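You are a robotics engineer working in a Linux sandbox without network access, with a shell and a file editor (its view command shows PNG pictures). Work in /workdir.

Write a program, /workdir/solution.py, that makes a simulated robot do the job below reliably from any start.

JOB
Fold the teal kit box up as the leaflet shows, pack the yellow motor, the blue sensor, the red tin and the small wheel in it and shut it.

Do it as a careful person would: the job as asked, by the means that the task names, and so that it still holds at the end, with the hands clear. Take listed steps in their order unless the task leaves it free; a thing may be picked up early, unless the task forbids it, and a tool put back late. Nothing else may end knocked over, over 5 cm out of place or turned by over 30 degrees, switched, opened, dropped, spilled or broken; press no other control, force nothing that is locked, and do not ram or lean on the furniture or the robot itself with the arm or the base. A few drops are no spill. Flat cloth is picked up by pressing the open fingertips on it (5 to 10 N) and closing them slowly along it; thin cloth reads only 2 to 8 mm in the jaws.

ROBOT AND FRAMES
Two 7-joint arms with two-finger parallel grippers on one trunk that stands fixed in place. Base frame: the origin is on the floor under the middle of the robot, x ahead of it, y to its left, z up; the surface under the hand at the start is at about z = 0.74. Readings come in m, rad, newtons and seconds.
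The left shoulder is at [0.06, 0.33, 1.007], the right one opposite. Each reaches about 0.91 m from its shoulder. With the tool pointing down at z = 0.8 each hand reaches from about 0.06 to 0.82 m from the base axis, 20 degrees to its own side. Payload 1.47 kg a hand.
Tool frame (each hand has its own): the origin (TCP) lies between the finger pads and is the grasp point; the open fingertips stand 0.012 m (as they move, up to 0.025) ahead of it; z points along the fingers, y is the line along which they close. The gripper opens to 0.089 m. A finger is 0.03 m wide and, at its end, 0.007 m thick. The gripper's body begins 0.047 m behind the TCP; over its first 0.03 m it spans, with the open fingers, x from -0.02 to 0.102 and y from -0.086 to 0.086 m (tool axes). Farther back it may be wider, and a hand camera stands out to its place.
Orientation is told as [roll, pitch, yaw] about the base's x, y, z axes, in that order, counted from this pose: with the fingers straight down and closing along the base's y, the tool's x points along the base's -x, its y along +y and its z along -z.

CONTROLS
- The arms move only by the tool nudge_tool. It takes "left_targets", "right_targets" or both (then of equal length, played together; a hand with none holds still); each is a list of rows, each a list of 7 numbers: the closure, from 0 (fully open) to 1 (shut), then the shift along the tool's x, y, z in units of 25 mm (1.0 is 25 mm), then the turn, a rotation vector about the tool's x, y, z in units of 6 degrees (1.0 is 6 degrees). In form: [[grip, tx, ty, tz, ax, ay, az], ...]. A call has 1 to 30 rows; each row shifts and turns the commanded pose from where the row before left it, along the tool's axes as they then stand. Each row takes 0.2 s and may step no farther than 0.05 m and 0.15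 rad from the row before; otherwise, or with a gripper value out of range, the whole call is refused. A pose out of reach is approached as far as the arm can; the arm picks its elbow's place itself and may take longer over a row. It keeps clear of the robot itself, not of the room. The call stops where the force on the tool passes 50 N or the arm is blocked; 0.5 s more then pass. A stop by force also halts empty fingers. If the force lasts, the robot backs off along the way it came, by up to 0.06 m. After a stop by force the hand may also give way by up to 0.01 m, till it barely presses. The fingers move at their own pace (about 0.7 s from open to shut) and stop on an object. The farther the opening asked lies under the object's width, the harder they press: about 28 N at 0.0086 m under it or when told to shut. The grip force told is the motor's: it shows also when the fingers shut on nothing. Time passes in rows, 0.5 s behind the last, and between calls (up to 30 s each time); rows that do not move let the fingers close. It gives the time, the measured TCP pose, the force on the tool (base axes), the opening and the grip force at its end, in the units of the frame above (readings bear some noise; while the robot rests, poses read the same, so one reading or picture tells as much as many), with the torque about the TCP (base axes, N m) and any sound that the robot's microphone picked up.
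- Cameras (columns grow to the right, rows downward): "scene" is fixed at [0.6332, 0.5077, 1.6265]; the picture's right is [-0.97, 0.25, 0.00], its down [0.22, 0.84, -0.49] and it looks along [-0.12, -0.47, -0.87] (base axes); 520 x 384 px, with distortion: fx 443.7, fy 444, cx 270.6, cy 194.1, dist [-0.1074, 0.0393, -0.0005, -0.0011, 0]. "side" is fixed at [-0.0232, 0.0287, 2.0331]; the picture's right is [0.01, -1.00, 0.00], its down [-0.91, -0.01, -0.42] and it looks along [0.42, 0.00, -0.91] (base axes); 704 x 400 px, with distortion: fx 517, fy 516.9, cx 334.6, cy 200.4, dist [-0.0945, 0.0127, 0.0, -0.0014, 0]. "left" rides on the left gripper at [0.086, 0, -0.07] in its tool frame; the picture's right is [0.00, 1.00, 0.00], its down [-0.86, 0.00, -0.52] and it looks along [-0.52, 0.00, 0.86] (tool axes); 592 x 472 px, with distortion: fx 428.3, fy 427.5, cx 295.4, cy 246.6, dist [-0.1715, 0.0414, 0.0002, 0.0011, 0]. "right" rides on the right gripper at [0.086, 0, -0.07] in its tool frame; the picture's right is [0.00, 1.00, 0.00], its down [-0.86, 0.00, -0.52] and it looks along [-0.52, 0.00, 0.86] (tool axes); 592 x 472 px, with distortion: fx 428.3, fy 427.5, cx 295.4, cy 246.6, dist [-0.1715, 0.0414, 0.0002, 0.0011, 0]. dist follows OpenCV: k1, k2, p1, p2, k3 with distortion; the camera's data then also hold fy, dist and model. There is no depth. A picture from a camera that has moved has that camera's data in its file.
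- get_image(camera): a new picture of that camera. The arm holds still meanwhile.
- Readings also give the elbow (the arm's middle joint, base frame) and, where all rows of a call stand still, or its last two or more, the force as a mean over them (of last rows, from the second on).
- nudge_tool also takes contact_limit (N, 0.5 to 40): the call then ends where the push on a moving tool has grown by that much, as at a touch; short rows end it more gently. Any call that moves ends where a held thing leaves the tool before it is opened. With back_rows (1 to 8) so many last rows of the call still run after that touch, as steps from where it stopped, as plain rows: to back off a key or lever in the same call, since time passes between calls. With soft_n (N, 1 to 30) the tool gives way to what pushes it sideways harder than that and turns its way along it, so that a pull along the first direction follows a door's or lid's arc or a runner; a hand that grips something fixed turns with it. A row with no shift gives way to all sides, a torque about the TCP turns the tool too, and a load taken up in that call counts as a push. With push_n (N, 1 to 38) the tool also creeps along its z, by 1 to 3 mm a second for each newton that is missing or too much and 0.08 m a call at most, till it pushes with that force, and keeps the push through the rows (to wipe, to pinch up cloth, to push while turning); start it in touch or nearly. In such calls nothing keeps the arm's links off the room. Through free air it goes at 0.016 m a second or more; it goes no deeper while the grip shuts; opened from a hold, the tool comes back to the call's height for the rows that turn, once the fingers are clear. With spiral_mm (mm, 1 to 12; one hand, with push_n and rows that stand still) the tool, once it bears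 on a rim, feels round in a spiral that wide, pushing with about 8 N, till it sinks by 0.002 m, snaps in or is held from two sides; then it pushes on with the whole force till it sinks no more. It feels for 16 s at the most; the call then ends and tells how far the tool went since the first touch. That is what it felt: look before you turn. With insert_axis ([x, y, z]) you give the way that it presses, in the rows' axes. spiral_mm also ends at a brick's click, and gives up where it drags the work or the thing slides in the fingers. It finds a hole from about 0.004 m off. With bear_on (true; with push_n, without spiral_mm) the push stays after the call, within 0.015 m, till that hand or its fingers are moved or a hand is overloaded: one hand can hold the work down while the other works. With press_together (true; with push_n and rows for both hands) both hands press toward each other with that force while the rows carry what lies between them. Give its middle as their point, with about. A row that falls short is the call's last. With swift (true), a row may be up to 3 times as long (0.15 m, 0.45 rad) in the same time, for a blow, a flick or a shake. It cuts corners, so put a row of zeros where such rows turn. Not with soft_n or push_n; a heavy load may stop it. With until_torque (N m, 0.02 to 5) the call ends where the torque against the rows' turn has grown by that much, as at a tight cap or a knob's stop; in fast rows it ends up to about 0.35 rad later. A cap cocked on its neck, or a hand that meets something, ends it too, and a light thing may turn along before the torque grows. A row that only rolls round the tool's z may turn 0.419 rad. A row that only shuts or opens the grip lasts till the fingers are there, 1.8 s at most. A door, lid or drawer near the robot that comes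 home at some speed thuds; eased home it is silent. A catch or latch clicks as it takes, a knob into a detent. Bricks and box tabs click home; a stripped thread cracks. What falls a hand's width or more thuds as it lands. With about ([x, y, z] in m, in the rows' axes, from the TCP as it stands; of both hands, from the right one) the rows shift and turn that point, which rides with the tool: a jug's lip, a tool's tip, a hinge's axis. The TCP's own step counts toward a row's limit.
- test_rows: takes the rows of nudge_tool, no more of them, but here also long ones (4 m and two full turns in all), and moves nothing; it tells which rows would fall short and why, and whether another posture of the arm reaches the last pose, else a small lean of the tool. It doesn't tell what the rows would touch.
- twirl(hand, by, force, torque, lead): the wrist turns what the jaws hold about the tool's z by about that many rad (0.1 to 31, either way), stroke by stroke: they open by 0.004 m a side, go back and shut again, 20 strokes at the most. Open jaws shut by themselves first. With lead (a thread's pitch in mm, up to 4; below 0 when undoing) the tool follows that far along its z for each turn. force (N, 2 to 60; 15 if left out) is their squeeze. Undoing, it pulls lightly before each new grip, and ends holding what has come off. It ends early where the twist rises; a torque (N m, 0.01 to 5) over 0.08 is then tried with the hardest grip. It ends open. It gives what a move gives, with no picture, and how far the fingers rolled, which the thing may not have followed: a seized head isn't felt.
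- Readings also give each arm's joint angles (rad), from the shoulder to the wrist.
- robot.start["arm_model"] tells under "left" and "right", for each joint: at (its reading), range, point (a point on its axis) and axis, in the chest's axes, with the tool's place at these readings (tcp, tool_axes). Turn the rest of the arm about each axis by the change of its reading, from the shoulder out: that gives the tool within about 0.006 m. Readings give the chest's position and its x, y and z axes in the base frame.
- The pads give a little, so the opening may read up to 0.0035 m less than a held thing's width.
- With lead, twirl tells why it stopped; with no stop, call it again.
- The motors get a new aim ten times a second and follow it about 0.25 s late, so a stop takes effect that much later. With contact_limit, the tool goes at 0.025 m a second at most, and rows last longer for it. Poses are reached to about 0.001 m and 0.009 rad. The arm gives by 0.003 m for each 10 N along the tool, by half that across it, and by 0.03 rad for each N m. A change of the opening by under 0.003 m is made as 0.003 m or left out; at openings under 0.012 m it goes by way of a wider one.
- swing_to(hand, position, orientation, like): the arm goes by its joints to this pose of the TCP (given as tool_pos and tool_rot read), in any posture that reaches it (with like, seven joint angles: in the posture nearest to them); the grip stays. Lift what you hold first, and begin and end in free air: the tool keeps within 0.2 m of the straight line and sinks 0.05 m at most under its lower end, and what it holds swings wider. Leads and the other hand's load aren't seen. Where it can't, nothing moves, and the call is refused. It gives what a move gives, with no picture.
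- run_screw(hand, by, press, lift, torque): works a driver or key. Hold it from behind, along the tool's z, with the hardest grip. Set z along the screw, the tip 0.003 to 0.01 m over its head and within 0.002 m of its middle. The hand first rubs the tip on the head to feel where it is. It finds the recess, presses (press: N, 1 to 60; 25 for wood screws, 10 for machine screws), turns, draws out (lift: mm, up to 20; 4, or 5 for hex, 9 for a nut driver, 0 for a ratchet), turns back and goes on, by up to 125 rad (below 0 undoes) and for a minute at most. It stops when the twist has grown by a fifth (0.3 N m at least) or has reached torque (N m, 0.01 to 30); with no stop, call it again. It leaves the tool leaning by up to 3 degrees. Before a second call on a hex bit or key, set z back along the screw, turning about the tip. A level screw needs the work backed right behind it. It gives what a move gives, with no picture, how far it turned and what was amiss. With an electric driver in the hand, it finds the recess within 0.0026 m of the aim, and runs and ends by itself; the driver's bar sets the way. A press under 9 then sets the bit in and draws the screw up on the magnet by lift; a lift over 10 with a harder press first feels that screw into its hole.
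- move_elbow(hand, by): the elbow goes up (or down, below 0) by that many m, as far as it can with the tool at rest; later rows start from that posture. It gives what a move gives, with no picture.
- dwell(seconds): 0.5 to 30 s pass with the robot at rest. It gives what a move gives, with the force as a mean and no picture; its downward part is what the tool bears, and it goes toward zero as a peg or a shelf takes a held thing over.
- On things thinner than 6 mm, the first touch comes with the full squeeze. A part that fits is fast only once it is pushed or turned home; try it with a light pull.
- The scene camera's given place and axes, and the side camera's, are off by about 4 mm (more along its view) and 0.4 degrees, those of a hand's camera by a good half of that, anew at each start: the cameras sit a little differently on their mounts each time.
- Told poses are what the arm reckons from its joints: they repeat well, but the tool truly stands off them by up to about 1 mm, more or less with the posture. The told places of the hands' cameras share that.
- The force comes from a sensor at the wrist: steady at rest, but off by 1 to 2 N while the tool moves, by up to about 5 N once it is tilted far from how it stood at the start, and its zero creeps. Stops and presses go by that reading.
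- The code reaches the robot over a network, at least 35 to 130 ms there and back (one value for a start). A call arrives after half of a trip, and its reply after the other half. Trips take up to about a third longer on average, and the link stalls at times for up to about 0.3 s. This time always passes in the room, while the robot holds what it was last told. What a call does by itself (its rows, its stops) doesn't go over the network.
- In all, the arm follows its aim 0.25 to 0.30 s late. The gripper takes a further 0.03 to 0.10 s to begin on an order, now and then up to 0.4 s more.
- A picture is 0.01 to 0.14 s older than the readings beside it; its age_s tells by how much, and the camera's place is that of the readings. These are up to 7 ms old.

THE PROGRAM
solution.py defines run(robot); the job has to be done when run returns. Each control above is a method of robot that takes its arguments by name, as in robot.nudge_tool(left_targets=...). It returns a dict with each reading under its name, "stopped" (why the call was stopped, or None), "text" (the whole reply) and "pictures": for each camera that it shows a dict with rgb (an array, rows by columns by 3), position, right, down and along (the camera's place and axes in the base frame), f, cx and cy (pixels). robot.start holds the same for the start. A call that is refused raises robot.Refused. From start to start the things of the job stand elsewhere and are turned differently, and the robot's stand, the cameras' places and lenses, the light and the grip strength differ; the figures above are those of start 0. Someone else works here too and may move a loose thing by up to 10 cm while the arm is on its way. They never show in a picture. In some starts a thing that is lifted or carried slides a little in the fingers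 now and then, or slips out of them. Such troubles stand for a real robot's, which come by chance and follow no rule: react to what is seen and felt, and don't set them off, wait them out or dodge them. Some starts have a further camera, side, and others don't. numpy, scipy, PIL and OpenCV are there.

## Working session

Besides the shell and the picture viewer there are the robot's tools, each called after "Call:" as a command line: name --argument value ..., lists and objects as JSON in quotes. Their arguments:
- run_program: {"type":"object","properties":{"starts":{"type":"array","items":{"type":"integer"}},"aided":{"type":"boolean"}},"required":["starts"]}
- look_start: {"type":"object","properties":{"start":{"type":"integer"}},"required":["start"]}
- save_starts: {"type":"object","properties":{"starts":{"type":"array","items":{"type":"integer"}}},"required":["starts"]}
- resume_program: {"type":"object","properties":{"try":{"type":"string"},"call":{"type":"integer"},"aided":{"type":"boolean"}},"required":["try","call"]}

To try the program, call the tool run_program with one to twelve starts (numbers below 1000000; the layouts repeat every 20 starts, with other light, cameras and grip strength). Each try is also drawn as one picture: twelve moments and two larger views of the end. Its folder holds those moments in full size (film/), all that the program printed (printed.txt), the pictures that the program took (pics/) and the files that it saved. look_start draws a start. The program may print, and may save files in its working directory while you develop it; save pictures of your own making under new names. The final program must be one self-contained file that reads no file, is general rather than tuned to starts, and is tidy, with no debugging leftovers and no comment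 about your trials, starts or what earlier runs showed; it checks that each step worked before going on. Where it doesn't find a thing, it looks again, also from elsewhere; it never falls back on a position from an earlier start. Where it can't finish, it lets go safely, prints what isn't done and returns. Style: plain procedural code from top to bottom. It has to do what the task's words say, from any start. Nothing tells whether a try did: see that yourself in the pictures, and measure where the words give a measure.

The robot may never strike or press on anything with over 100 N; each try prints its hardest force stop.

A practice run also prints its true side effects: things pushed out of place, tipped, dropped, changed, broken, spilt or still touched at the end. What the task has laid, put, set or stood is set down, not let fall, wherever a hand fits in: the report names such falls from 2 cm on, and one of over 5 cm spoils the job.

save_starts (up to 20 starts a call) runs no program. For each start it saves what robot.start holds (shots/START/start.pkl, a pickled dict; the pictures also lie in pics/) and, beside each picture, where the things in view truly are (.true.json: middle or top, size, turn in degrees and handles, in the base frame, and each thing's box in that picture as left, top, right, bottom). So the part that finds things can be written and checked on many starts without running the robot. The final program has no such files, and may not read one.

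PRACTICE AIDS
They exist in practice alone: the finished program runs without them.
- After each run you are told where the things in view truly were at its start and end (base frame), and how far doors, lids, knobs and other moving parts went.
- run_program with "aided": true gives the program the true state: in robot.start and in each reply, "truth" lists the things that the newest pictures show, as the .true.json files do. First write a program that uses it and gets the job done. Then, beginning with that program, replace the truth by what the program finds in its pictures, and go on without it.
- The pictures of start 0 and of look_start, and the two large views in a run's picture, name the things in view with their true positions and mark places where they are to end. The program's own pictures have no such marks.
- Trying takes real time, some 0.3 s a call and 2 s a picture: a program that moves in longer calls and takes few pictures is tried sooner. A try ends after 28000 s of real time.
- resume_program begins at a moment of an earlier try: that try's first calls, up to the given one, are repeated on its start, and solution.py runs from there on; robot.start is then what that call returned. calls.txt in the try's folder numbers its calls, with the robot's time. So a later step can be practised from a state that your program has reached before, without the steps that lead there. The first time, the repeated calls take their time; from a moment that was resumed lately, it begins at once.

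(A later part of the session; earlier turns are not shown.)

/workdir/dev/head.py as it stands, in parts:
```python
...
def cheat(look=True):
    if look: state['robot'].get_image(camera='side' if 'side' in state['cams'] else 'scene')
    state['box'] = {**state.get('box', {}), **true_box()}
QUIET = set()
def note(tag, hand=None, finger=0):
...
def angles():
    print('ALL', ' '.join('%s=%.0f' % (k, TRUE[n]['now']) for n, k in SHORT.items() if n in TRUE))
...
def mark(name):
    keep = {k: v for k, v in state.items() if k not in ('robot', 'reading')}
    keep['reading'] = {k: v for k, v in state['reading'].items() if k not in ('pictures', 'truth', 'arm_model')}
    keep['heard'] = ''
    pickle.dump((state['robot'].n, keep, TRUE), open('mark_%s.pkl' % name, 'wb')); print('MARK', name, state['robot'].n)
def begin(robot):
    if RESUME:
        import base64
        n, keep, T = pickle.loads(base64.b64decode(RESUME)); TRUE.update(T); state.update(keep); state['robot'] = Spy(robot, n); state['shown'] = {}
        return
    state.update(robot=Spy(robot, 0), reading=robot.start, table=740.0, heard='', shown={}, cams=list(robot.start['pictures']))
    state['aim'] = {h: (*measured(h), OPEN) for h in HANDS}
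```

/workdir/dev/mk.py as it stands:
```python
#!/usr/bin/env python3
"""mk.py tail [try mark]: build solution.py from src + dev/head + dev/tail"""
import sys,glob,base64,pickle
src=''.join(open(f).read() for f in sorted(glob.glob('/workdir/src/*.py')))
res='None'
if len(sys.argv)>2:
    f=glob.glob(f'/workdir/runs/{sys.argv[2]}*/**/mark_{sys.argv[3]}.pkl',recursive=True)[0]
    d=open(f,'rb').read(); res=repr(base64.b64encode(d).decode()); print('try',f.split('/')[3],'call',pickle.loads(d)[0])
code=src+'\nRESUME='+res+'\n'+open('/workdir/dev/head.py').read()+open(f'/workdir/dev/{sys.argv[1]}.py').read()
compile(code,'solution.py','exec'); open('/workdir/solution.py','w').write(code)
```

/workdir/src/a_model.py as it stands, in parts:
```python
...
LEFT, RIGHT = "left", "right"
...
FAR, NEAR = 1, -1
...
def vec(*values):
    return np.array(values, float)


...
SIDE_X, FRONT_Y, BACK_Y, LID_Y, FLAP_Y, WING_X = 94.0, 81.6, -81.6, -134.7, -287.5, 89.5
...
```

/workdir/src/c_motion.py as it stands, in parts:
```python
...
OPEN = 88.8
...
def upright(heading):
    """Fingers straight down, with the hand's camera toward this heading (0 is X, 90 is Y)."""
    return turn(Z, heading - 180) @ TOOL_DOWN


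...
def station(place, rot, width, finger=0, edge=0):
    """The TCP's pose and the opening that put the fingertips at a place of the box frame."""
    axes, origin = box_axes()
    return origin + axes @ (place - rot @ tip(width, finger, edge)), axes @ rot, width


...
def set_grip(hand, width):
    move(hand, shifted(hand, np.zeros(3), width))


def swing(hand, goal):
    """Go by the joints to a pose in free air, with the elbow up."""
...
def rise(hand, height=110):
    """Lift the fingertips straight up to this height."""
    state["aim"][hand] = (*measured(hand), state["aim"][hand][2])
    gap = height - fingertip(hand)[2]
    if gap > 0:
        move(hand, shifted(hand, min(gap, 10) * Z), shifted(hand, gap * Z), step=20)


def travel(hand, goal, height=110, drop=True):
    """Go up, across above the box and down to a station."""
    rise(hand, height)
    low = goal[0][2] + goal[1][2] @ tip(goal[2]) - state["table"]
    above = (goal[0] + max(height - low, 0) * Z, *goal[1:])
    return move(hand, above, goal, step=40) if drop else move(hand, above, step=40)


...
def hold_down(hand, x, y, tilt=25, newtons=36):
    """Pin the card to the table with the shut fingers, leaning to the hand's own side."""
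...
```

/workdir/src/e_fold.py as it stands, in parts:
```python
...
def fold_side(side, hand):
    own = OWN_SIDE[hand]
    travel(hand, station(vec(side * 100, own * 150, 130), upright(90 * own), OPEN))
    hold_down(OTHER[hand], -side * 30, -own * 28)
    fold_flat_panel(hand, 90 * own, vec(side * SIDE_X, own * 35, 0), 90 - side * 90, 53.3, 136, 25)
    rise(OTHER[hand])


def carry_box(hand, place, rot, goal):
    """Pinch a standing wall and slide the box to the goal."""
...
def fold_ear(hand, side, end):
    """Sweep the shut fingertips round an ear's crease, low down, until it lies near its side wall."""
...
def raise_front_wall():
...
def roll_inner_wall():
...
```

```bash
cd /workdir
sed -i 's/53.3, 136, 25)/53.3, 150, 15)/' src/e_fold.py
cat > dev/t1.py <<'E'
def run(robot):
    begin(robot); cheat(False); QUIET.update(['up', 'ear40', 'pinch', 'carried'])
    swing(LEFT, (vec(380, 260, 990), upright(90), OPEN))
    swing(RIGHT, station(vec(0, -60, 200), upright(-90), OPEN))
    fold_side(NEAR, LEFT); cheat()
    travel(RIGHT, station(vec(0, -200, 130), upright(-90), 0))
    carry_box(LEFT, vec(-SIDE_X, 0, 30), upright(90), dict(x=295 + 172, y=-100, yaw=0)); cheat(); mark('near')
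    fold_side(FAR, RIGHT); cheat(); mark('far')
    travel(LEFT, station(vec(0, 200, 130), upright(0), 0))
    hold_down(RIGHT, 0, -60)
    for side in (NEAR, FAR):
        fold_ear(LEFT, side, 1)
    cheat(); mark('ears'); QUIET.discard('pinch')
    raise_front_wall(); cheat(); mark('raised')
    roll_inner_wall(); angles(); mark('pinch')
    set_grip(LEFT, 30); set_grip(LEFT, 30); rise(LEFT); rise(LEFT); note('free'); cheat()
E
dev/mk.py t1
```

```text
(no output)
```

Call:
run_program --starts '[0]' --aided true

```text
start 0: the program ran to its end; ended at 228 s after 112 calls; force stops 0; side effects: kit box is still touched; picture: runs/026_start0/film.png
truly, at the start (base frame, m): teal kit box middle [0.513, -0.012, 0.741], turned 161.0 degrees; yellow motor middle [0.362, 0.253, 0.749], turned -110.0 degrees; teal kit box inside top [0.512, -0.014, 0.743], turned 161.0 degrees; blue sensor middle [0.461, 0.3, 0.749], turned -99.0 degrees; red tin middle [0.535, 0.246, 0.749], turned -95.0 degrees; small wheel middle [0.648, 0.285, 0.749], turned -108.0 degrees; teal kit box back wall middle [0.477, -0.114, 0.741], turned to -0.0 degrees (shut 90.0, open 0.0); teal kit box right back ear middle [0.363, -0.073, 0.741], turned to 0.0 degrees (shut 90.0, open 0.0); teal kit box lid middle [0.443, -0.211, 0.741], turned to 0.0 degrees (shut 90.0, open 0.0); teal kit box right side middle [0.399, 0.028, 0.741], turned to 0.0 degrees (shut 90.0, open 0.0); teal kit box right lid wing middle [0.338, -0.178, 0.741], turned to 0.0 degrees (shut 90.0, open 0.0); teal kit box left back ear middle [0.591, -0.153, 0.741], turned to 0.0 degrees (shut 90.0, open 0.0); teal kit box left side middle [0.627, -0.052, 0.741], turned to 0.0 degrees (shut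 90.0, open 0.0); teal kit box left lid wing middle [0.545, -0.251, 0.741], turned to 0.0 degrees (shut 90.0, open 0.0); teal kit box front wall middle [0.549, 0.09, 0.741], turned to -0.0 degrees (shut 90.0, open 0.0); teal kit box lid flap middle [0.41, -0.304, 0.741], turned to 0.0 degrees (shut 90.0, open 0.0)
truly, at the end (base frame, m): teal kit box middle [0.464, -0.098, 0.741], turned 180.0 degrees; yellow motor middle [0.362, 0.253, 0.749], turned -110.0 degrees; teal kit box inside top [0.464, -0.1, 0.743], turned 180.0 degrees; blue sensor middle [0.461, 0.3, 0.749], turned -99.0 degrees; red tin middle [0.535, 0.246, 0.749], turned -95.0 degrees; small wheel middle [0.648, 0.285, 0.749], turned -108.0 degrees; teal kit box back wall middle [0.464, -0.206, 0.742], turned to 0.4 degrees (shut 90.0, open 0.0); teal kit box inner wall middle [0.465, 0.002, 0.808], turned to 66.2 degrees (shut 90.0, open 0.0); teal kit box wall top middle [0.465, 0.018, 0.786], turned to 15.2 degrees (shut 90.0, open 0.0); teal kit box right back ear middle [0.367, -0.205, 0.768], turned to -0.5 degrees (shut 90.0, open 0.0); teal kit box left back ear middle [0.561, -0.206, 0.768], turned to -0.5 degrees (shut 90.0, open 0.0); teal kit box right side middle [0.368, -0.097, 0.768], turned to 84.5 degrees (shut 90.0, open 0.0); teal kit box left side middle [0.561, -0.098, 0.768], turned to 83.4 degrees (shut 90.0, open 0.0); teal kit box front wall middle [0.465, 0.0, 0.762], turned to 51.5 degrees (shut 90.0, open 0.0); teal kit box left front ear middle [0.532, -0.019, 0.771], turned to 88.3 degrees (shut 90.0, open 0.0); teal kit box right front ear middle [0.397, -0.019, 0.771], turned to 88.3 degrees (shut 90.0, open 0.0)
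truly, parts that move: teal kit box back wall turns from 90 (shut) to 0 (open) degrees: -0 at the start, -0.1 to 0.4 on the way, 0.4 at the end; teal kit box right back ear turns from 90 (shut) to 0 (open) degrees: 0 at the start, -13.9 to 0.1 on the way, -0.5 at the end; teal kit box lid turns from 90 (shut) to 0 (open) degrees: 0 at the start, -0.3 to 0 on the way, -0.3 at the end; teal kit box right side turns from 90 (shut) to 0 (open) degrees: 0 at the start, 0 to 141.3 on the way, 84.5 at the end; teal kit box right lid wing turns from 90 (shut) to 0 (open) degrees: 0 at the start, 0 to 0 on the way, 0 at the end; teal kit box left back ear turns from 90 (shut) to 0 (open) degrees: 0 at the start, -10.4 to 0.1 on the way, -0.5 at the end; teal kit box left side turns from 90 (shut) to 0 (open) degrees: 0 at the start, 0 to 139.7 on the way, 83.4 at the end; teal kit box left lid wing turns from 90 (shut) to 0 (open) degrees: 0 at the start, 0 to 0.1 on the way, 0.1 at the end
11 lift0 r-6.3 l[-146.4   34.7    0. ] F[-10.    0.5   5.6] o89 d(0,-0,0)
14 lift7 r-10.2 l[-145.7   35.4    1.8] F[-12.4   0.9   0.3] o89 d(1,-0,-0) ns=2
17 lift15 r-13.2 l[-143.    36.2    6.6] F[-13.8   1.   -0.1] o89 d(2,-1,-1) ns=7
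18 lift27 r-13.2 l[-140.9   36.4   12.8] F[-15.7   2.    0.1] o89 d(3,-1,-1) ns=14
20 over l[-58.3  34.5  27.2] F[-7.5  1.3  7.8] o90 d(5,-2,-1) ns=140 nfe=-8 nbe=-8
23 rest d(5,-2,-1) ns=84 nfe=-1 nbe=-1
MARK near 35
44 lift0 r-7.1 r[146.  -35.3   3. ] F[9.  0.2 0. ] o89 d(0,-0,-0) fs=3
46 lift7 r-9.7 r[144.9 -35.3   9.2] F[12.5  0.9  0. ] o89 d(0,-0,-0) fs=10
49 lift15 r-12.9 r[142.7 -36.   15.4] F[13.5  0.3  0.4] o89 d(-1,-1,-0) fs=17
52 lift27 r-15.7 r[138.6 -36.1  24.9] F[15.   0.1  3.4] o89 d(-1,-1,-0) fs=28
54 over r[ 62.3 -34.8  29.6] F[4.6 0.2 6.1] o90 d(-1,-1,-1) fs=138 ffe=-5 fbe=-5
57 rest d(-1,-1,-1) fs=83 ffe=-1 fbe=-1
MARK far 59
68 ear l[-64.7  47.7  14.4] F[0.9 0.1 0. ] o0 d(0,-0,0) ns=78 nfe=156
71 rest d(0,-0,-0) nfe=89
74 ear l[64.2 46.7 13.3] F[-0.7  0.3  0.2] o0 d(1,-0,0) fs=77 ffe=156
77 rest d(1,-0,0) ffe=89
MARK ears 78
84 lift0 r-7.8 l[ -0.9 191.9   0.2] F[-1.7 10.   4. ] o89 d(0,-1,0)
87 lift7 r-11.2 l[ -0.3 190.9   3.7] F[-0.3 11.6  0.4] o89 d(-0,-1,-0)
90 lift15 r-13.7 l[  0.2 189.2   8.9] F[-0.6 14.6  1.3] o89 d(0,-3,0) rim=4 in=4
91 lift27 r-13.7 l[  0.  186.1  18.1] F[ 0.  15.3  2.9] o89 d(0,-3,-0) rim=10 in=10
93 wall l[ 0.1 57.9 92.3] F[1.5 1.7 1.7] o89 d(1,-4,-0) fw=77 in=50
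94 rest d(1,-4,0) fw=36 rim=1 in=27
MARK raised 96
98 wall l[-0.5 64.8 92.2] F[0.  1.7 0.5] o51 d(0,0,0) fw=86 rim=5 in=37
99 roll l[-0.3 45.9 78.1] F[0.1 0.8 5.7] o51 d(0,0,0) ffe=90 fw=90 rim=8 in=58
100 roll l[ 0.1 47.7 69.2] F[ 0.5 -1.8  6.3] o46 d(0,0,0) rim=10 in=70
101 roll l[-0.2 47.1 60.2] F[-0.9  1.2 10. ] o44 d(0,0,0) nfe=92 rim=8 in=84
102 roll l[-0.2 43.6 54. ] F[-5.2 -0.4 22.5] o41 d(0,0,0) fs=79 in=94
103 roll l[-0.1 47.1 50.1] F[-10.4   6.1  37.4] o36 d(0,0,0) ns=80 in=100
104 roll l[ 0.3 49.9 46.2] F[-12.1   5.6  46.4] o33 d(0,0,0) fs=81 rim=11 in=104
105 roll l[ 0.3 52.4 40.3] F[-10.7   0.4  41.7] o31 d(0,0,0) fs=83 ns=83 rim=17 in=110
107 pinch l[ 0.5 72.3 30.4] F[-5.4  0.4 25.1] o23 d(0,0,0) fs=86 ns=86 nfe=90 rim=35 in=115
ALL fs=86 ns=86 ffe=90 nfe=90 fbe=-0 nbe=-0 fw=89 rim=35 in=115 bw=0 lid=-0 flap=0 fwi=0 nwi=0
MARK pinch 107
111 free d(-0,0,-0) fs=83 ffe=88 fw=52 rim=15 in=66
```

```bash
cd /workdir && ls && wc -l src/*.py dev/*.py
```

```text
dev
pics
runs
shots
solution.py
src
start0
   99 src/a_model.py
  165 src/b_vision.py
  172 src/c_motion.py
  127 src/e_fold.py
   13 dev/cam.py
   56 dev/head.py
   26 dev/lib0.py
   89 dev/lib1.py
   10 dev/mk.py
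   17 dev/summ.py
   16 dev/t1.py
    5 dev/t2.py
   13 dev/top.py
   28 dev/vt.py
  836 total
```

```bash
cd /workdir && cat src/a_model.py src/c_motion.py
```

```text
"""Fold the teal kit box as its leaflet shows, pack the four parts in it and shut it.

Lengths are in mm and angles in degrees.  The box frame has its origin on the table under the middle
of the box's floor; X points to the side wall far from the robot, Y to the front wall and Z up.
"""
import cv2
import numpy as np
from scipy.optimize import least_squares
from scipy.spatial.transform import Rotation

LEFT, RIGHT = "left", "right"
HANDS = (LEFT, RIGHT)
FAR, NEAR = 1, -1

state = {}


class Unfinished(Exception):
    """A step failed in spite of its retries."""


# ---------------------------------------------------------------- geometry

def sin(angle):
    return np.sin(np.radians(angle))


def cos(angle):
    return np.cos(np.radians(angle))


def vec(*values):
    return np.array(values, float)


def turn(axis, angle):
    """Rotation matrix about a unit axis."""
    return Rotation.from_rotvec(np.asarray(axis, float) * np.radians(angle)).as_matrix()


X, Y, Z = np.eye(3)
CARD = 2.6
SIDE_X, FRONT_Y, BACK_Y, LID_Y, FLAP_Y, WING_X = 94.0, 81.6, -81.6, -134.7, -287.5, 89.5
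RIM_Y, INNER_Y = 135.7, 141.2


def mirrored(half):
    return half + [(-x, y) for x, y in reversed(half)]


def blank_panels():
    """The flat blank: name -> (parent, point on the crease, direction away from it, outline)."""
    panels = {
        "floor": (None, (0, 0), (0, 0), mirrored([(SIDE_X, BACK_Y), (SIDE_X, FRONT_Y)])),
        "front": ("floor", (0, FRONT_Y), (0, 1), mirrored([(96.3, FRONT_Y), (96.3, RIM_Y)])),
        "rim": ("front", (0, RIM_Y), (0, 1), mirrored([(91.7, RIM_Y), (91.7, INNER_Y)])),
        "inner": ("rim", (0, INNER_Y), (0, 1), mirrored(
            [(91.7, INNER_Y), (88.5, 194), (69.5, 194), (67, 197), (36.5, 197), (34, 194)])),
        "back": ("floor", (0, BACK_Y), (0, -1), mirrored([(94.3, LID_Y), (94.3, BACK_Y)])),
        "lid": ("back", (0, LID_Y), (0, -1), mirrored([(90.5, FLAP_Y), (90.5, LID_Y)])),
        "flap": ("lid", (0, FLAP_Y), (0, -1), mirrored([(73.3, -332), (84.7, FLAP_Y)])),
    }
    for s, end in ((FAR, "far"), (NEAR, "near")):
        for name, parent, crease, away, outline in (
            ("side", "floor", (SIDE_X, 0), (1, 0),
             [(SIDE_X, -78), (147.3, -78), (147.3, 79), (SIDE_X, 79)]),
            ("front ear", end + " side", (0, 79), (0, 1),
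             [(97.5, 79), (145.5, 79), (145.5, 119), (135.5, 139), (97.5, 139)]),
            ("back ear", end + " side", (0, -78), (0, -1),
             [(97.5, -78), (145.5, -78), (145.5, -117), (135.5, -137.3), (97.5, -137.3)]),
            ("wing", "lid", (WING_X, 0), (1, 0),
             [(WING_X, -140.3), (98, -142), (109, -147.5), (120, -160), (128.5, -174), (135, -189),
              (135, -263), (WING_X, -280)]),
        ):
            panels[end + " " + name] = (parent, (s * crease[0], crease[1]), (s * away[0], away[1]),
                                        [(s * x, y) for x, y in outline])
    return panels


PANELS = blank_panels()


def panel_frames(folds):
    """For each panel the turn and shift that take it from the flat blank to its folded place."""
    frames = {"floor": (np.eye(3), np.zeros(3))}
    for name, (parent, crease, away, _) in PANELS.items():
        if parent:
            rot, shift = frames[parent]
            pivot = vec(*crease, CARD / 2)
            fold = turn((away[1], -away[0], 0), folds.get(name, 0))
            frames[name] = (rot @ fold, shift + rot @ (pivot - fold @ pivot))
    return frames


def box_axes(box=None):
    """Turn and origin of the box frame in the base frame."""
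    box = box or state["box"]
    return turn(Z, box["yaw"]), vec(box["x"], box["y"], state["table"])


# ---------------------------------------------------------------- moving the hands

OPEN = 88.8
TOOL_DOWN = np.diag([-1.0, 1.0, -1.0])
SHOULDER = {LEFT: vec(60, 330, 1007), RIGHT: vec(60, -330, 1007)}
OWN_SIDE = {LEFT: 1, RIGHT: -1}
OTHER = {LEFT: RIGHT, RIGHT: LEFT}
STIFFNESS = 1.7  # N for each mm that a hand is held off its aim


def toward(heading):
    return vec(cos(heading), sin(heading), 0)


def upright(heading):
    """Fingers straight down, with the hand's camera toward this heading (0 is X, 90 is Y)."""
    return turn(Z, heading - 180) @ TOOL_DOWN


def lean(heading, angle):
    """The turn that tips the top of a tool toward this heading."""
    return turn(toward(heading + 90), angle)


def tip(width, finger=0, edge=0):
    """In tool axes: the middle of the fingertips, or of one pad's end.  They advance as they close."""
    return vec(edge, finger * width / 2, np.sqrt(55 ** 2 - (width / 2 - 9) ** 2) - 29.9)


def station(place, rot, width, finger=0, edge=0):
    """The TCP's pose and the opening that put the fingertips at a place of the box frame."""
    axes, origin = box_axes()
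    return origin + axes @ (place - rot @ tip(width, finger, edge)), axes @ rot, width


def measured(hand):
    reading = state["reading"]
    rot = Rotation.from_euler("xyz", reading[hand + "_tool_rot"]).as_matrix() @ TOOL_DOWN
    return 1000 * np.array(reading[hand + "_tool_pos"]), rot


def opening(hand):
    return 1000 * state["reading"][hand + "_opening"]


def fingertip(hand, finger=0, edge=0):
    """Where the fingertips are in the box frame."""
    axes, origin = box_axes()
    position, rot = measured(hand)
    return axes.T @ (position + rot @ tip(opening(hand), finger, edge) - origin)


def force(hand):
    """The force on the tool, in the box frame."""
    return box_axes()[0].T @ np.array(state["reading"][hand + "_contact_force"])


def closure(width):
    return float(np.clip(1 - width / OPEN, 0, 1))


def nudge(hand, rows, **options):
    state["reading"] = state["robot"].nudge_tool(**{hand + "_targets": rows}, **options)
    state["heard"] += state["reading"]["text"]
    return state["reading"]["stopped"]


def wait(seconds):
    state["reading"] = state["robot"].dwell(seconds=seconds)


def between(a, b, share):
    swing = Rotation.from_matrix(a[1].T @ b[1]).as_rotvec()
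    return (a[0] + share * (b[0] - a[0]), a[1] @ Rotation.from_rotvec(share * swing).as_matrix(),
            a[2] + share * (b[2] - a[2]))


def angle_between(a, b):
    return np.degrees(Rotation.from_matrix(a.T @ b).magnitude())


def rows_along(path):
    return [[closure(b[2]), *map(float, a[1].T @ (b[0] - a[0]) / 25),
             *map(float, Rotation.from_matrix(a[1].T @ b[1]).as_rotvec(degrees=True) / 6)]
            for a, b in zip(path, path[1:])]


def move(hand, *stations, step=30, **options):
    """Take a hand through the stations in short rows.  Tells why it stopped early, or None."""
    path = [state["aim"][hand]]
    for goal in stations:
        last = path[-1]
        count = max(np.linalg.norm(goal[0] - last[0]) / step, angle_between(last[1], goal[1]) / 7,
                    abs(goal[2] - last[2]) / 20, 1)
        count = int(np.ceil(count - 0.01))
        path += [between(last, goal, (i + 1) / count) for i in range(count)]
    for first in range(0, len(path) - 1, 30):
        part = path[first:first + 31]
        stopped = nudge(hand, rows_along(part), **options)
        state["aim"][hand] = part[-1]
        if stopped:
            position, rot = measured(hand)
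            passed = [between(a, b, s) for a, b in zip(part, part[1:]) for s in np.linspace(0, 1, 21)]
            nearest = min(passed, key=lambda pose: np.linalg.norm(pose[0] - position))
            on_line = "row's line" in state["reading"]["text"]
            state["aim"][hand] = nearest if on_line else (position, rot, nearest[2])
            return stopped
    return None


def shifted(hand, shift, width=None):
    """The hand's present aim, shifted in the box frame."""
    position, rot, now = state["aim"][hand]
    return position + box_axes()[0] @ shift, rot, now if width is None else width


def set_grip(hand, width):
    move(hand, shifted(hand, np.zeros(3), width))


def swing(hand, goal):
    """Go by the joints to a pose in free air, with the elbow up."""
    position, rot, width = goal
    reach = position - SHOULDER[hand]
    bearing = np.arctan2(reach[1], reach[0])
    roll = (bearing - np.arctan2(rot[1, 0], rot[0, 0]) + np.pi) % (2 * np.pi) - np.pi
    sign = 1 if hand == RIGHT else -1
    state["reading"] = state["robot"].swing_to(
        hand=hand, position=list(map(float, position / 1000)),
        orientation=list(map(float, Rotation.from_matrix(rot @ TOOL_DOWN).as_euler("xyz"))),
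        like=[float(sign * bearing), 0.3, 0.0, 1.9, 0.0, 1.0, float(sign * roll)])
    state["aim"][hand] = (position, rot, state["aim"][hand][2])
    if abs(width - state["aim"][hand][2]) > 1:
        set_grip(hand, width)


def rise(hand, height=110):
    """Lift the fingertips straight up to this height."""
    state["aim"][hand] = (*measured(hand), state["aim"][hand][2])
    gap = height - fingertip(hand)[2]
    if gap > 0:
        move(hand, shifted(hand, min(gap, 10) * Z), shifted(hand, gap * Z), step=20)


def travel(hand, goal, height=110, drop=True):
    """Go up, across above the box and down to a station."""
    rise(hand, height)
    low = goal[0][2] + goal[1][2] @ tip(goal[2]) - state["table"]
    above = (goal[0] + max(height - low, 0) * Z, *goal[1:])
    return move(hand, above, goal, step=40) if drop else move(hand, above, step=40)


def press(hand, newtons):
    """Bear down on what the hand touches and keep that push.

    The arm yields away from its shoulder under load, so the push leans toward it."""
    home = (SHOULDER[hand] - measured(hand)[0]) * [1, 1, 0]
    way = 0.47 * home / np.linalg.norm(home) - Z
    _, rot, width = state["aim"][hand]
    nudge(hand, [[closure(width), 0, 0, 0, 0, 0, 0]] * 6, push_n=newtons, bear_on=True,
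          insert_axis=list(map(float, rot.T @ way / np.linalg.norm(way))))


def hold_down(hand, x, y, tilt=25, newtons=36):
    """Pin the card to the table with the shut fingers, leaning to the hand's own side."""
    heading = 90 * OWN_SIDE[hand] - state["box"]["yaw"] / 2
    rot = lean(heading, tilt) @ upright(heading)
    travel(hand, station(vec(x, y, 12), rot, 0, edge=15))
    move(hand, station(vec(x, y, -2), rot, 0, edge=15), step=2, contact_limit=3)
    press(hand, newtons)
```

```bash
cd /workdir && cat src/e_fold.py dev/head.py dev/mk.py dev/t1.py dev/t2.py
```

```text
# ---------------------------------------------------------------- folding

def panel_arc(camera, crease, outward):
    """Stations of the outer pad's end round a crease, by fold angle, radius and the tool's lean."""
    finger = 1 if cos(camera - 90 - outward) > 0 else -1

    def at(fold, radius, tilt, width=OPEN):
        place = crease + radius * (cos(fold) * toward(outward) + sin(fold) * Z)
        return station(place, lean(outward, tilt) @ upright(camera), width, finger)
    return at, finger


def lift_edge(hand, camera, crease, outward, length):
    """Press an open finger on a flat panel's edge and lift that by friction, until the pad is behind it."""
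    at, finger = panel_arc(camera, crease + 10 * Z, outward)
    travel(hand, at(0, length + 7, 3))
    move(hand, shifted(hand, -15 * Z), step=2, contact_limit=2)
    crease = vec(*crease[:2], fingertip(hand, finger)[2] - 0.3)
    at, _ = panel_arc(camera, crease, outward)
    move(hand, at(0, length + 6, 3), at(0, length - 5, 3), step=2)
    radius, reached = length - 5, 0
    for fold, newtons in ((0, 10), (7, 13), (15, 16), (27, 16)):
        move(hand, *[at(a, radius, 3) for a in np.linspace(reached, fold, 5)[1:]])
        reached = fold
        for _ in range(2):
            missing = newtons - np.hypot(force(hand) @ toward(outward), force(hand)[2] * (fold > 0))
            if missing > 1 and radius > length - 17:
                radius -= min(missing / STIFFNESS, 4)
                move(hand, at(fold, radius, 3), step=1.5)
        note("lift%d r%.1f" % (fold, radius - length), hand, finger)
    move(hand, *[at(a, np.interp(a, (45, 70), (radius, length - 10)), np.interp(a, (40, 70), (3, 22)))
                 for a in np.linspace(30, 70, 14)], step=6)
    note("up", hand, finger)


def fold_flat_panel(hand, camera, crease, outward, length, angle, seconds):
    lift_edge(hand, camera, crease, outward, length)
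    at, finger = panel_arc(camera, crease + 1.3 * Z, outward)
    radius = length - 9
    move(hand, *[at(fold, radius, 22) for fold in np.linspace(75, angle, 14)], step=8)
    note("over", hand, finger)
    wait(seconds)
    move(hand, *[at(fold, radius, 22) for fold in np.linspace(angle, 45, 10)], step=10)
    rise(hand)
    note("rest")


def fold_side(side, hand):
    own = OWN_SIDE[hand]
    travel(hand, station(vec(side * 100, own * 150, 130), upright(90 * own), OPEN))
    hold_down(OTHER[hand], -side * 30, -own * 28)
    fold_flat_panel(hand, 90 * own, vec(side * SIDE_X, own * 35, 0), 90 - side * 90, 53.3, 150, 15)
    rise(OTHER[hand])


def carry_box(hand, place, rot, goal):
    """Pinch a standing wall and slide the box to the goal."""
    travel(hand, station(place, rot, 50))
    move(hand, station(place, rot, 0))
    set_grip(hand, 0)
    note("pinch", hand)
    state["box"].update(goal)
    move(hand, station(place + Z, rot, 0), step=8)
    note("carried", hand)
    set_grip(hand, 40)
    rise(hand)


def fold_ear(hand, side, end):
    """Sweep the shut fingertips round an ear's crease, low down, until it lies near its side wall."""
    def at(fold):
        along, normal = vec(-side * sin(fold), end * cos(fold), 0), vec(side * cos(fold), end * sin(fold), 0)
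        place = vec(side * (SIDE_X + 1), end * 79, 14) + 40 * along \
            + (1.3 + 15 * abs(cos(fold)) + 7 * abs(sin(fold))) * normal
        rot = lean(90 - 90 * side, np.interp(fold, (20, 160), (13, -5))) @ lean(90 * end, 22 * max(sin(fold), 0))
        return station(place, rot @ upright(0), 0)
    travel(hand, at(-15), 85)
    move(hand, *[at(fold) for fold in np.linspace(-10, 40, 6)], step=8)
    note("ear40", hand)
    move(hand, *[at(fold) for fold in np.linspace(50, 160, 12)], step=8)
    note("ear", hand)
    wait(3)
    move(hand, *[at(fold) for fold in np.linspace(150, 60, 8)], step=12)
    rise(hand, 85)
    note("rest")


def square_side(hand, side, end):
    """Push a side wall upright; its crease's friction then keeps it at the steep end of its play."""
    at, finger = panel_arc(90 * end, vec(side * SIDE_X, end * 45, 1.3), 90 - 90 * side)
    travel(hand, at(50, 52, 10), 85)
    move(hand, *[at(fold, 44, 10) for fold in (60, 75, 90)], step=5)
    note("square", hand, finger)
    move(hand, at(75, 46, 10), at(55, 52, 10), step=3)
    rise(hand, 85)
    note("rest")


def raise_front_wall():
    lift_edge(LEFT, 0, vec(0, 138.5, 0), 90, 55.5)
    at, _ = panel_arc(0, vec(0, FRONT_Y, 1.3), 90)
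    move(LEFT, *[at(fold, np.interp(fold, (35, 70), (86, 93)), 22) for fold in np.linspace(35, 105, 18)], step=9)
    note("wall", LEFT, -1)
    move(LEFT, *[at(fold, 95, 22) for fold in np.linspace(100, 45, 8)], step=14)
    note("rest")
    rise(LEFT, 125)


def roll_inner_wall():
    def at(y, z, tilt, outer_y):
        return station(vec(0, y, z), lean(90, tilt) @ upright(0), (outer_y - y) / cos(tilt), 1)

    def over(fold):
        y = np.interp(fold, (40, 65, 85, 135, 180), (85, 84, 93, 87, 77)) - 42 * sin(fold) + 1.3 * cos(fold)
        z = np.interp(fold, (140, 180), (60, 57)) + 42 * cos(fold) + 1.3 * sin(fold)
        return at(y, z, np.interp(fold, (80, 150), (30, 0)), max(y + 40, 90) if fold < 90 else np.interp(fold, (90, 135, 180), (90, 88, 84)))
    rising = [(FRONT_Y + 94 * cos(fold), 94 * sin(fold)) for fold in np.linspace(40, 100, 13)]
    travel(LEFT, at(178, 58, 30, 222), 125)
    move(LEFT, *[at(y, z, 30, y + 44) for y, z in rising], step=9)
    note("wall", LEFT, 1)
    for part in ((40, 50, 60, 70), (78, 85), (92, 100), (110, 120), (130, 140), (150, 160), (167, 174, 180)):
        move(LEFT, *[over(fold) for fold in part], step=4)
        note("roll", LEFT, 1)
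    move(LEFT, station(vec(0, 78.85, 17), upright(0), 0))
    set_grip(LEFT, 0)
    note("pinch", LEFT)

import pickle
np.set_printoptions(precision=1, suppress=True, linewidth=200)
TRUE = {}
SHORT = {'left side':'fs','right side':'ns','left front ear':'ffe','right front ear':'nfe','left back ear':'fbe','right back ear':'nbe','front wall':'fw','wall top':'rim','inner wall':'in','back wall':'bw','lid':'lid','lid flap':'flap','left lid wing':'fwi','right lid wing':'nwi'}
class Spy:
    def __init__(s, robot, n): s.r = robot; s.n = n; s.start = robot.start; s.Refused = robot.Refused; s.see(robot.start)
    def see(s, r):
        for t in r.get('truth') or []: TRUE[t['name'].replace('teal kit box ', '')] = dict(t, n=s.n)
    def __getattr__(s, name):
        def call(**kw):
            r = getattr(s.r, name)(**kw); s.n += 1; s.see(r)
            if name not in ('get_image', 'test_rows'):
                for l in r['text'].split('\n'):
                    if not any(l.startswith(k) for k in ('t:', 'left_', 'right_', 'chest', 'truth')) and 'joints allow' not in l and 'as much as was asked' not in l and not ('contact_limit' in kw and "row's line" in l) and 'push_n' not in kw: print('  |%d' % s.n, l[:170])
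            return r
        return call
def true_box():
    b = TRUE['teal kit box']; A = [(0, 0)]; B = [np.array(b['centre'][:2]) * 1000]
    for n, k in {'back wall': (0, -81.6), 'front wall': (0, 81.6), 'left side': (94, 0.9), 'right side': (-94, 0.9)}.items():
        if n in TRUE and TRUE[n]['n'] == b['n'] and 'pivot' in TRUE[n]: A.append(k); B.append(np.array(TRUE[n]['pivot'][:2]) * 1000)
    A = np.array(A, float); B = np.array(B); a = A - A.mean(0); c = B - B.mean(0)
    yaw = np.degrees(np.arctan2((a[:, 0] * c[:, 1] - a[:, 1] * c[:, 0]).sum(), (a * c).sum())) if len(A) > 3 else (b['yaw'] % 360) - 180
    o = B.mean(0) - turn(Z, yaw)[:2, :2] @ A.mean(0)
    return dict(x=o[0], y=o[1], yaw=yaw)
def cheat(look=True):
    if look: state['robot'].get_image(camera='side' if 'side' in state['cams'] else 'scene')
    state['box'] = {**state.get('box', {}), **true_box()}
QUIET = set()
def note(tag, hand=None, finger=0):
    if tag in QUIET: return
    s = '%d %s' % (state['robot'].n, tag)
    if hand: s += ' %s%s F%s o%.0f' % (hand[0], fingertip(hand, finger), force(hand), opening(hand))
    if 'teal kit box' in TRUE:
        t = true_box(); b = state['box']
        s += ' d(%.0f,%.0f,%.0f)' % (t['x'] - b['x'], t['y'] - b['y'], t['yaw'] - b['yaw'])
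        if TRUE['teal kit box']['tilt']: s += ' TILT%g' % TRUE['teal kit box']['tilt']
        for n, k in SHORT.items():
            if n in TRUE and abs(TRUE[n]['now'] - state['shown'].get(k, 0)) > 1.4:
                s += ' %s=%.0f' % (k, TRUE[n]['now']); state['shown'][k] = TRUE[n]['now']
    print(s)
def angles():
    print('ALL', ' '.join('%s=%.0f' % (k, TRUE[n]['now']) for n, k in SHORT.items() if n in TRUE))
def joints(h): print(h, np.round(state['reading'][h + '_joint angles'], 1).tolist())
def mark(name):
    keep = {k: v for k, v in state.items() if k not in ('robot', 'reading')}
    keep['reading'] = {k: v for k, v in state['reading'].items() if k not in ('pictures', 'truth', 'arm_model')}
    keep['heard'] = ''
    pickle.dump((state['robot'].n, keep, TRUE), open('mark_%s.pkl' % name, 'wb')); print('MARK', name, state['robot'].n)
def begin(robot):
    if RESUME:
        import base64
        n, keep, T = pickle.loads(base64.b64decode(RESUME)); TRUE.update(T); state.update(keep); state['robot'] = Spy(robot, n); state['shown'] = {}
        return
    state.update(robot=Spy(robot, 0), reading=robot.start, table=740.0, heard='', shown={}, cams=list(robot.start['pictures']))
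    state['aim'] = {h: (*measured(h), OPEN) for h in HANDS}
#!/usr/bin/env python3
"""mk.py tail [try mark]: build solution.py from src + dev/head + dev/tail"""
import sys,glob,base64,pickle
src=''.join(open(f).read() for f in sorted(glob.glob('/workdir/src/*.py')))
res='None'
if len(sys.argv)>2:
    f=glob.glob(f'/workdir/runs/{sys.argv[2]}*/**/mark_{sys.argv[3]}.pkl',recursive=True)[0]
    d=open(f,'rb').read(); res=repr(base64.b64encode(d).decode()); print('try',f.split('/')[3],'call',pickle.loads(d)[0])
code=src+'\nRESUME='+res+'\n'+open('/workdir/dev/head.py').read()+open(f'/workdir/dev/{sys.argv[1]}.py').read()
compile(code,'solution.py','exec'); open('/workdir/solution.py','w').write(code)
def run(robot):
    begin(robot); cheat(False); QUIET.update(['up', 'ear40', 'pinch', 'carried'])
    swing(LEFT, (vec(380, 260, 990), upright(90), OPEN))
    swing(RIGHT, station(vec(0, -60, 200), upright(-90), OPEN))
    fold_side(NEAR, LEFT); cheat()
    travel(RIGHT, station(vec(0, -200, 130), upright(-90), 0))
    carry_box(LEFT, vec(-SIDE_X, 0, 30), upright(90), dict(x=295 + 172, y=-100, yaw=0)); cheat(); mark('near')
    fold_side(FAR, RIGHT); cheat(); mark('far')
    travel(LEFT, station(vec(0, 200, 130), upright(0), 0))
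    hold_down(RIGHT, 0, -60)
    for side in (NEAR, FAR):
        fold_ear(LEFT, side, 1)
    cheat(); mark('ears'); QUIET.discard('pinch')
    raise_front_wall(); cheat(); mark('raised')
    roll_inner_wall(); angles(); mark('pinch')
    set_grip(LEFT, 30); set_grip(LEFT, 30); rise(LEFT); rise(LEFT); note('free'); cheat()
def run(robot):
    begin(robot); QUIET.update(['up'])
    roll_inner_wall(); angles(); mark('pinch')
    set_grip(LEFT, 30); set_grip(LEFT, 30); rise(LEFT); rise(LEFT); note('free'); cheat()
    move(LEFT, station(vec(0, 60, 200), upright(0), OPEN)); state['robot'].get_image(camera='left'); angles()
```

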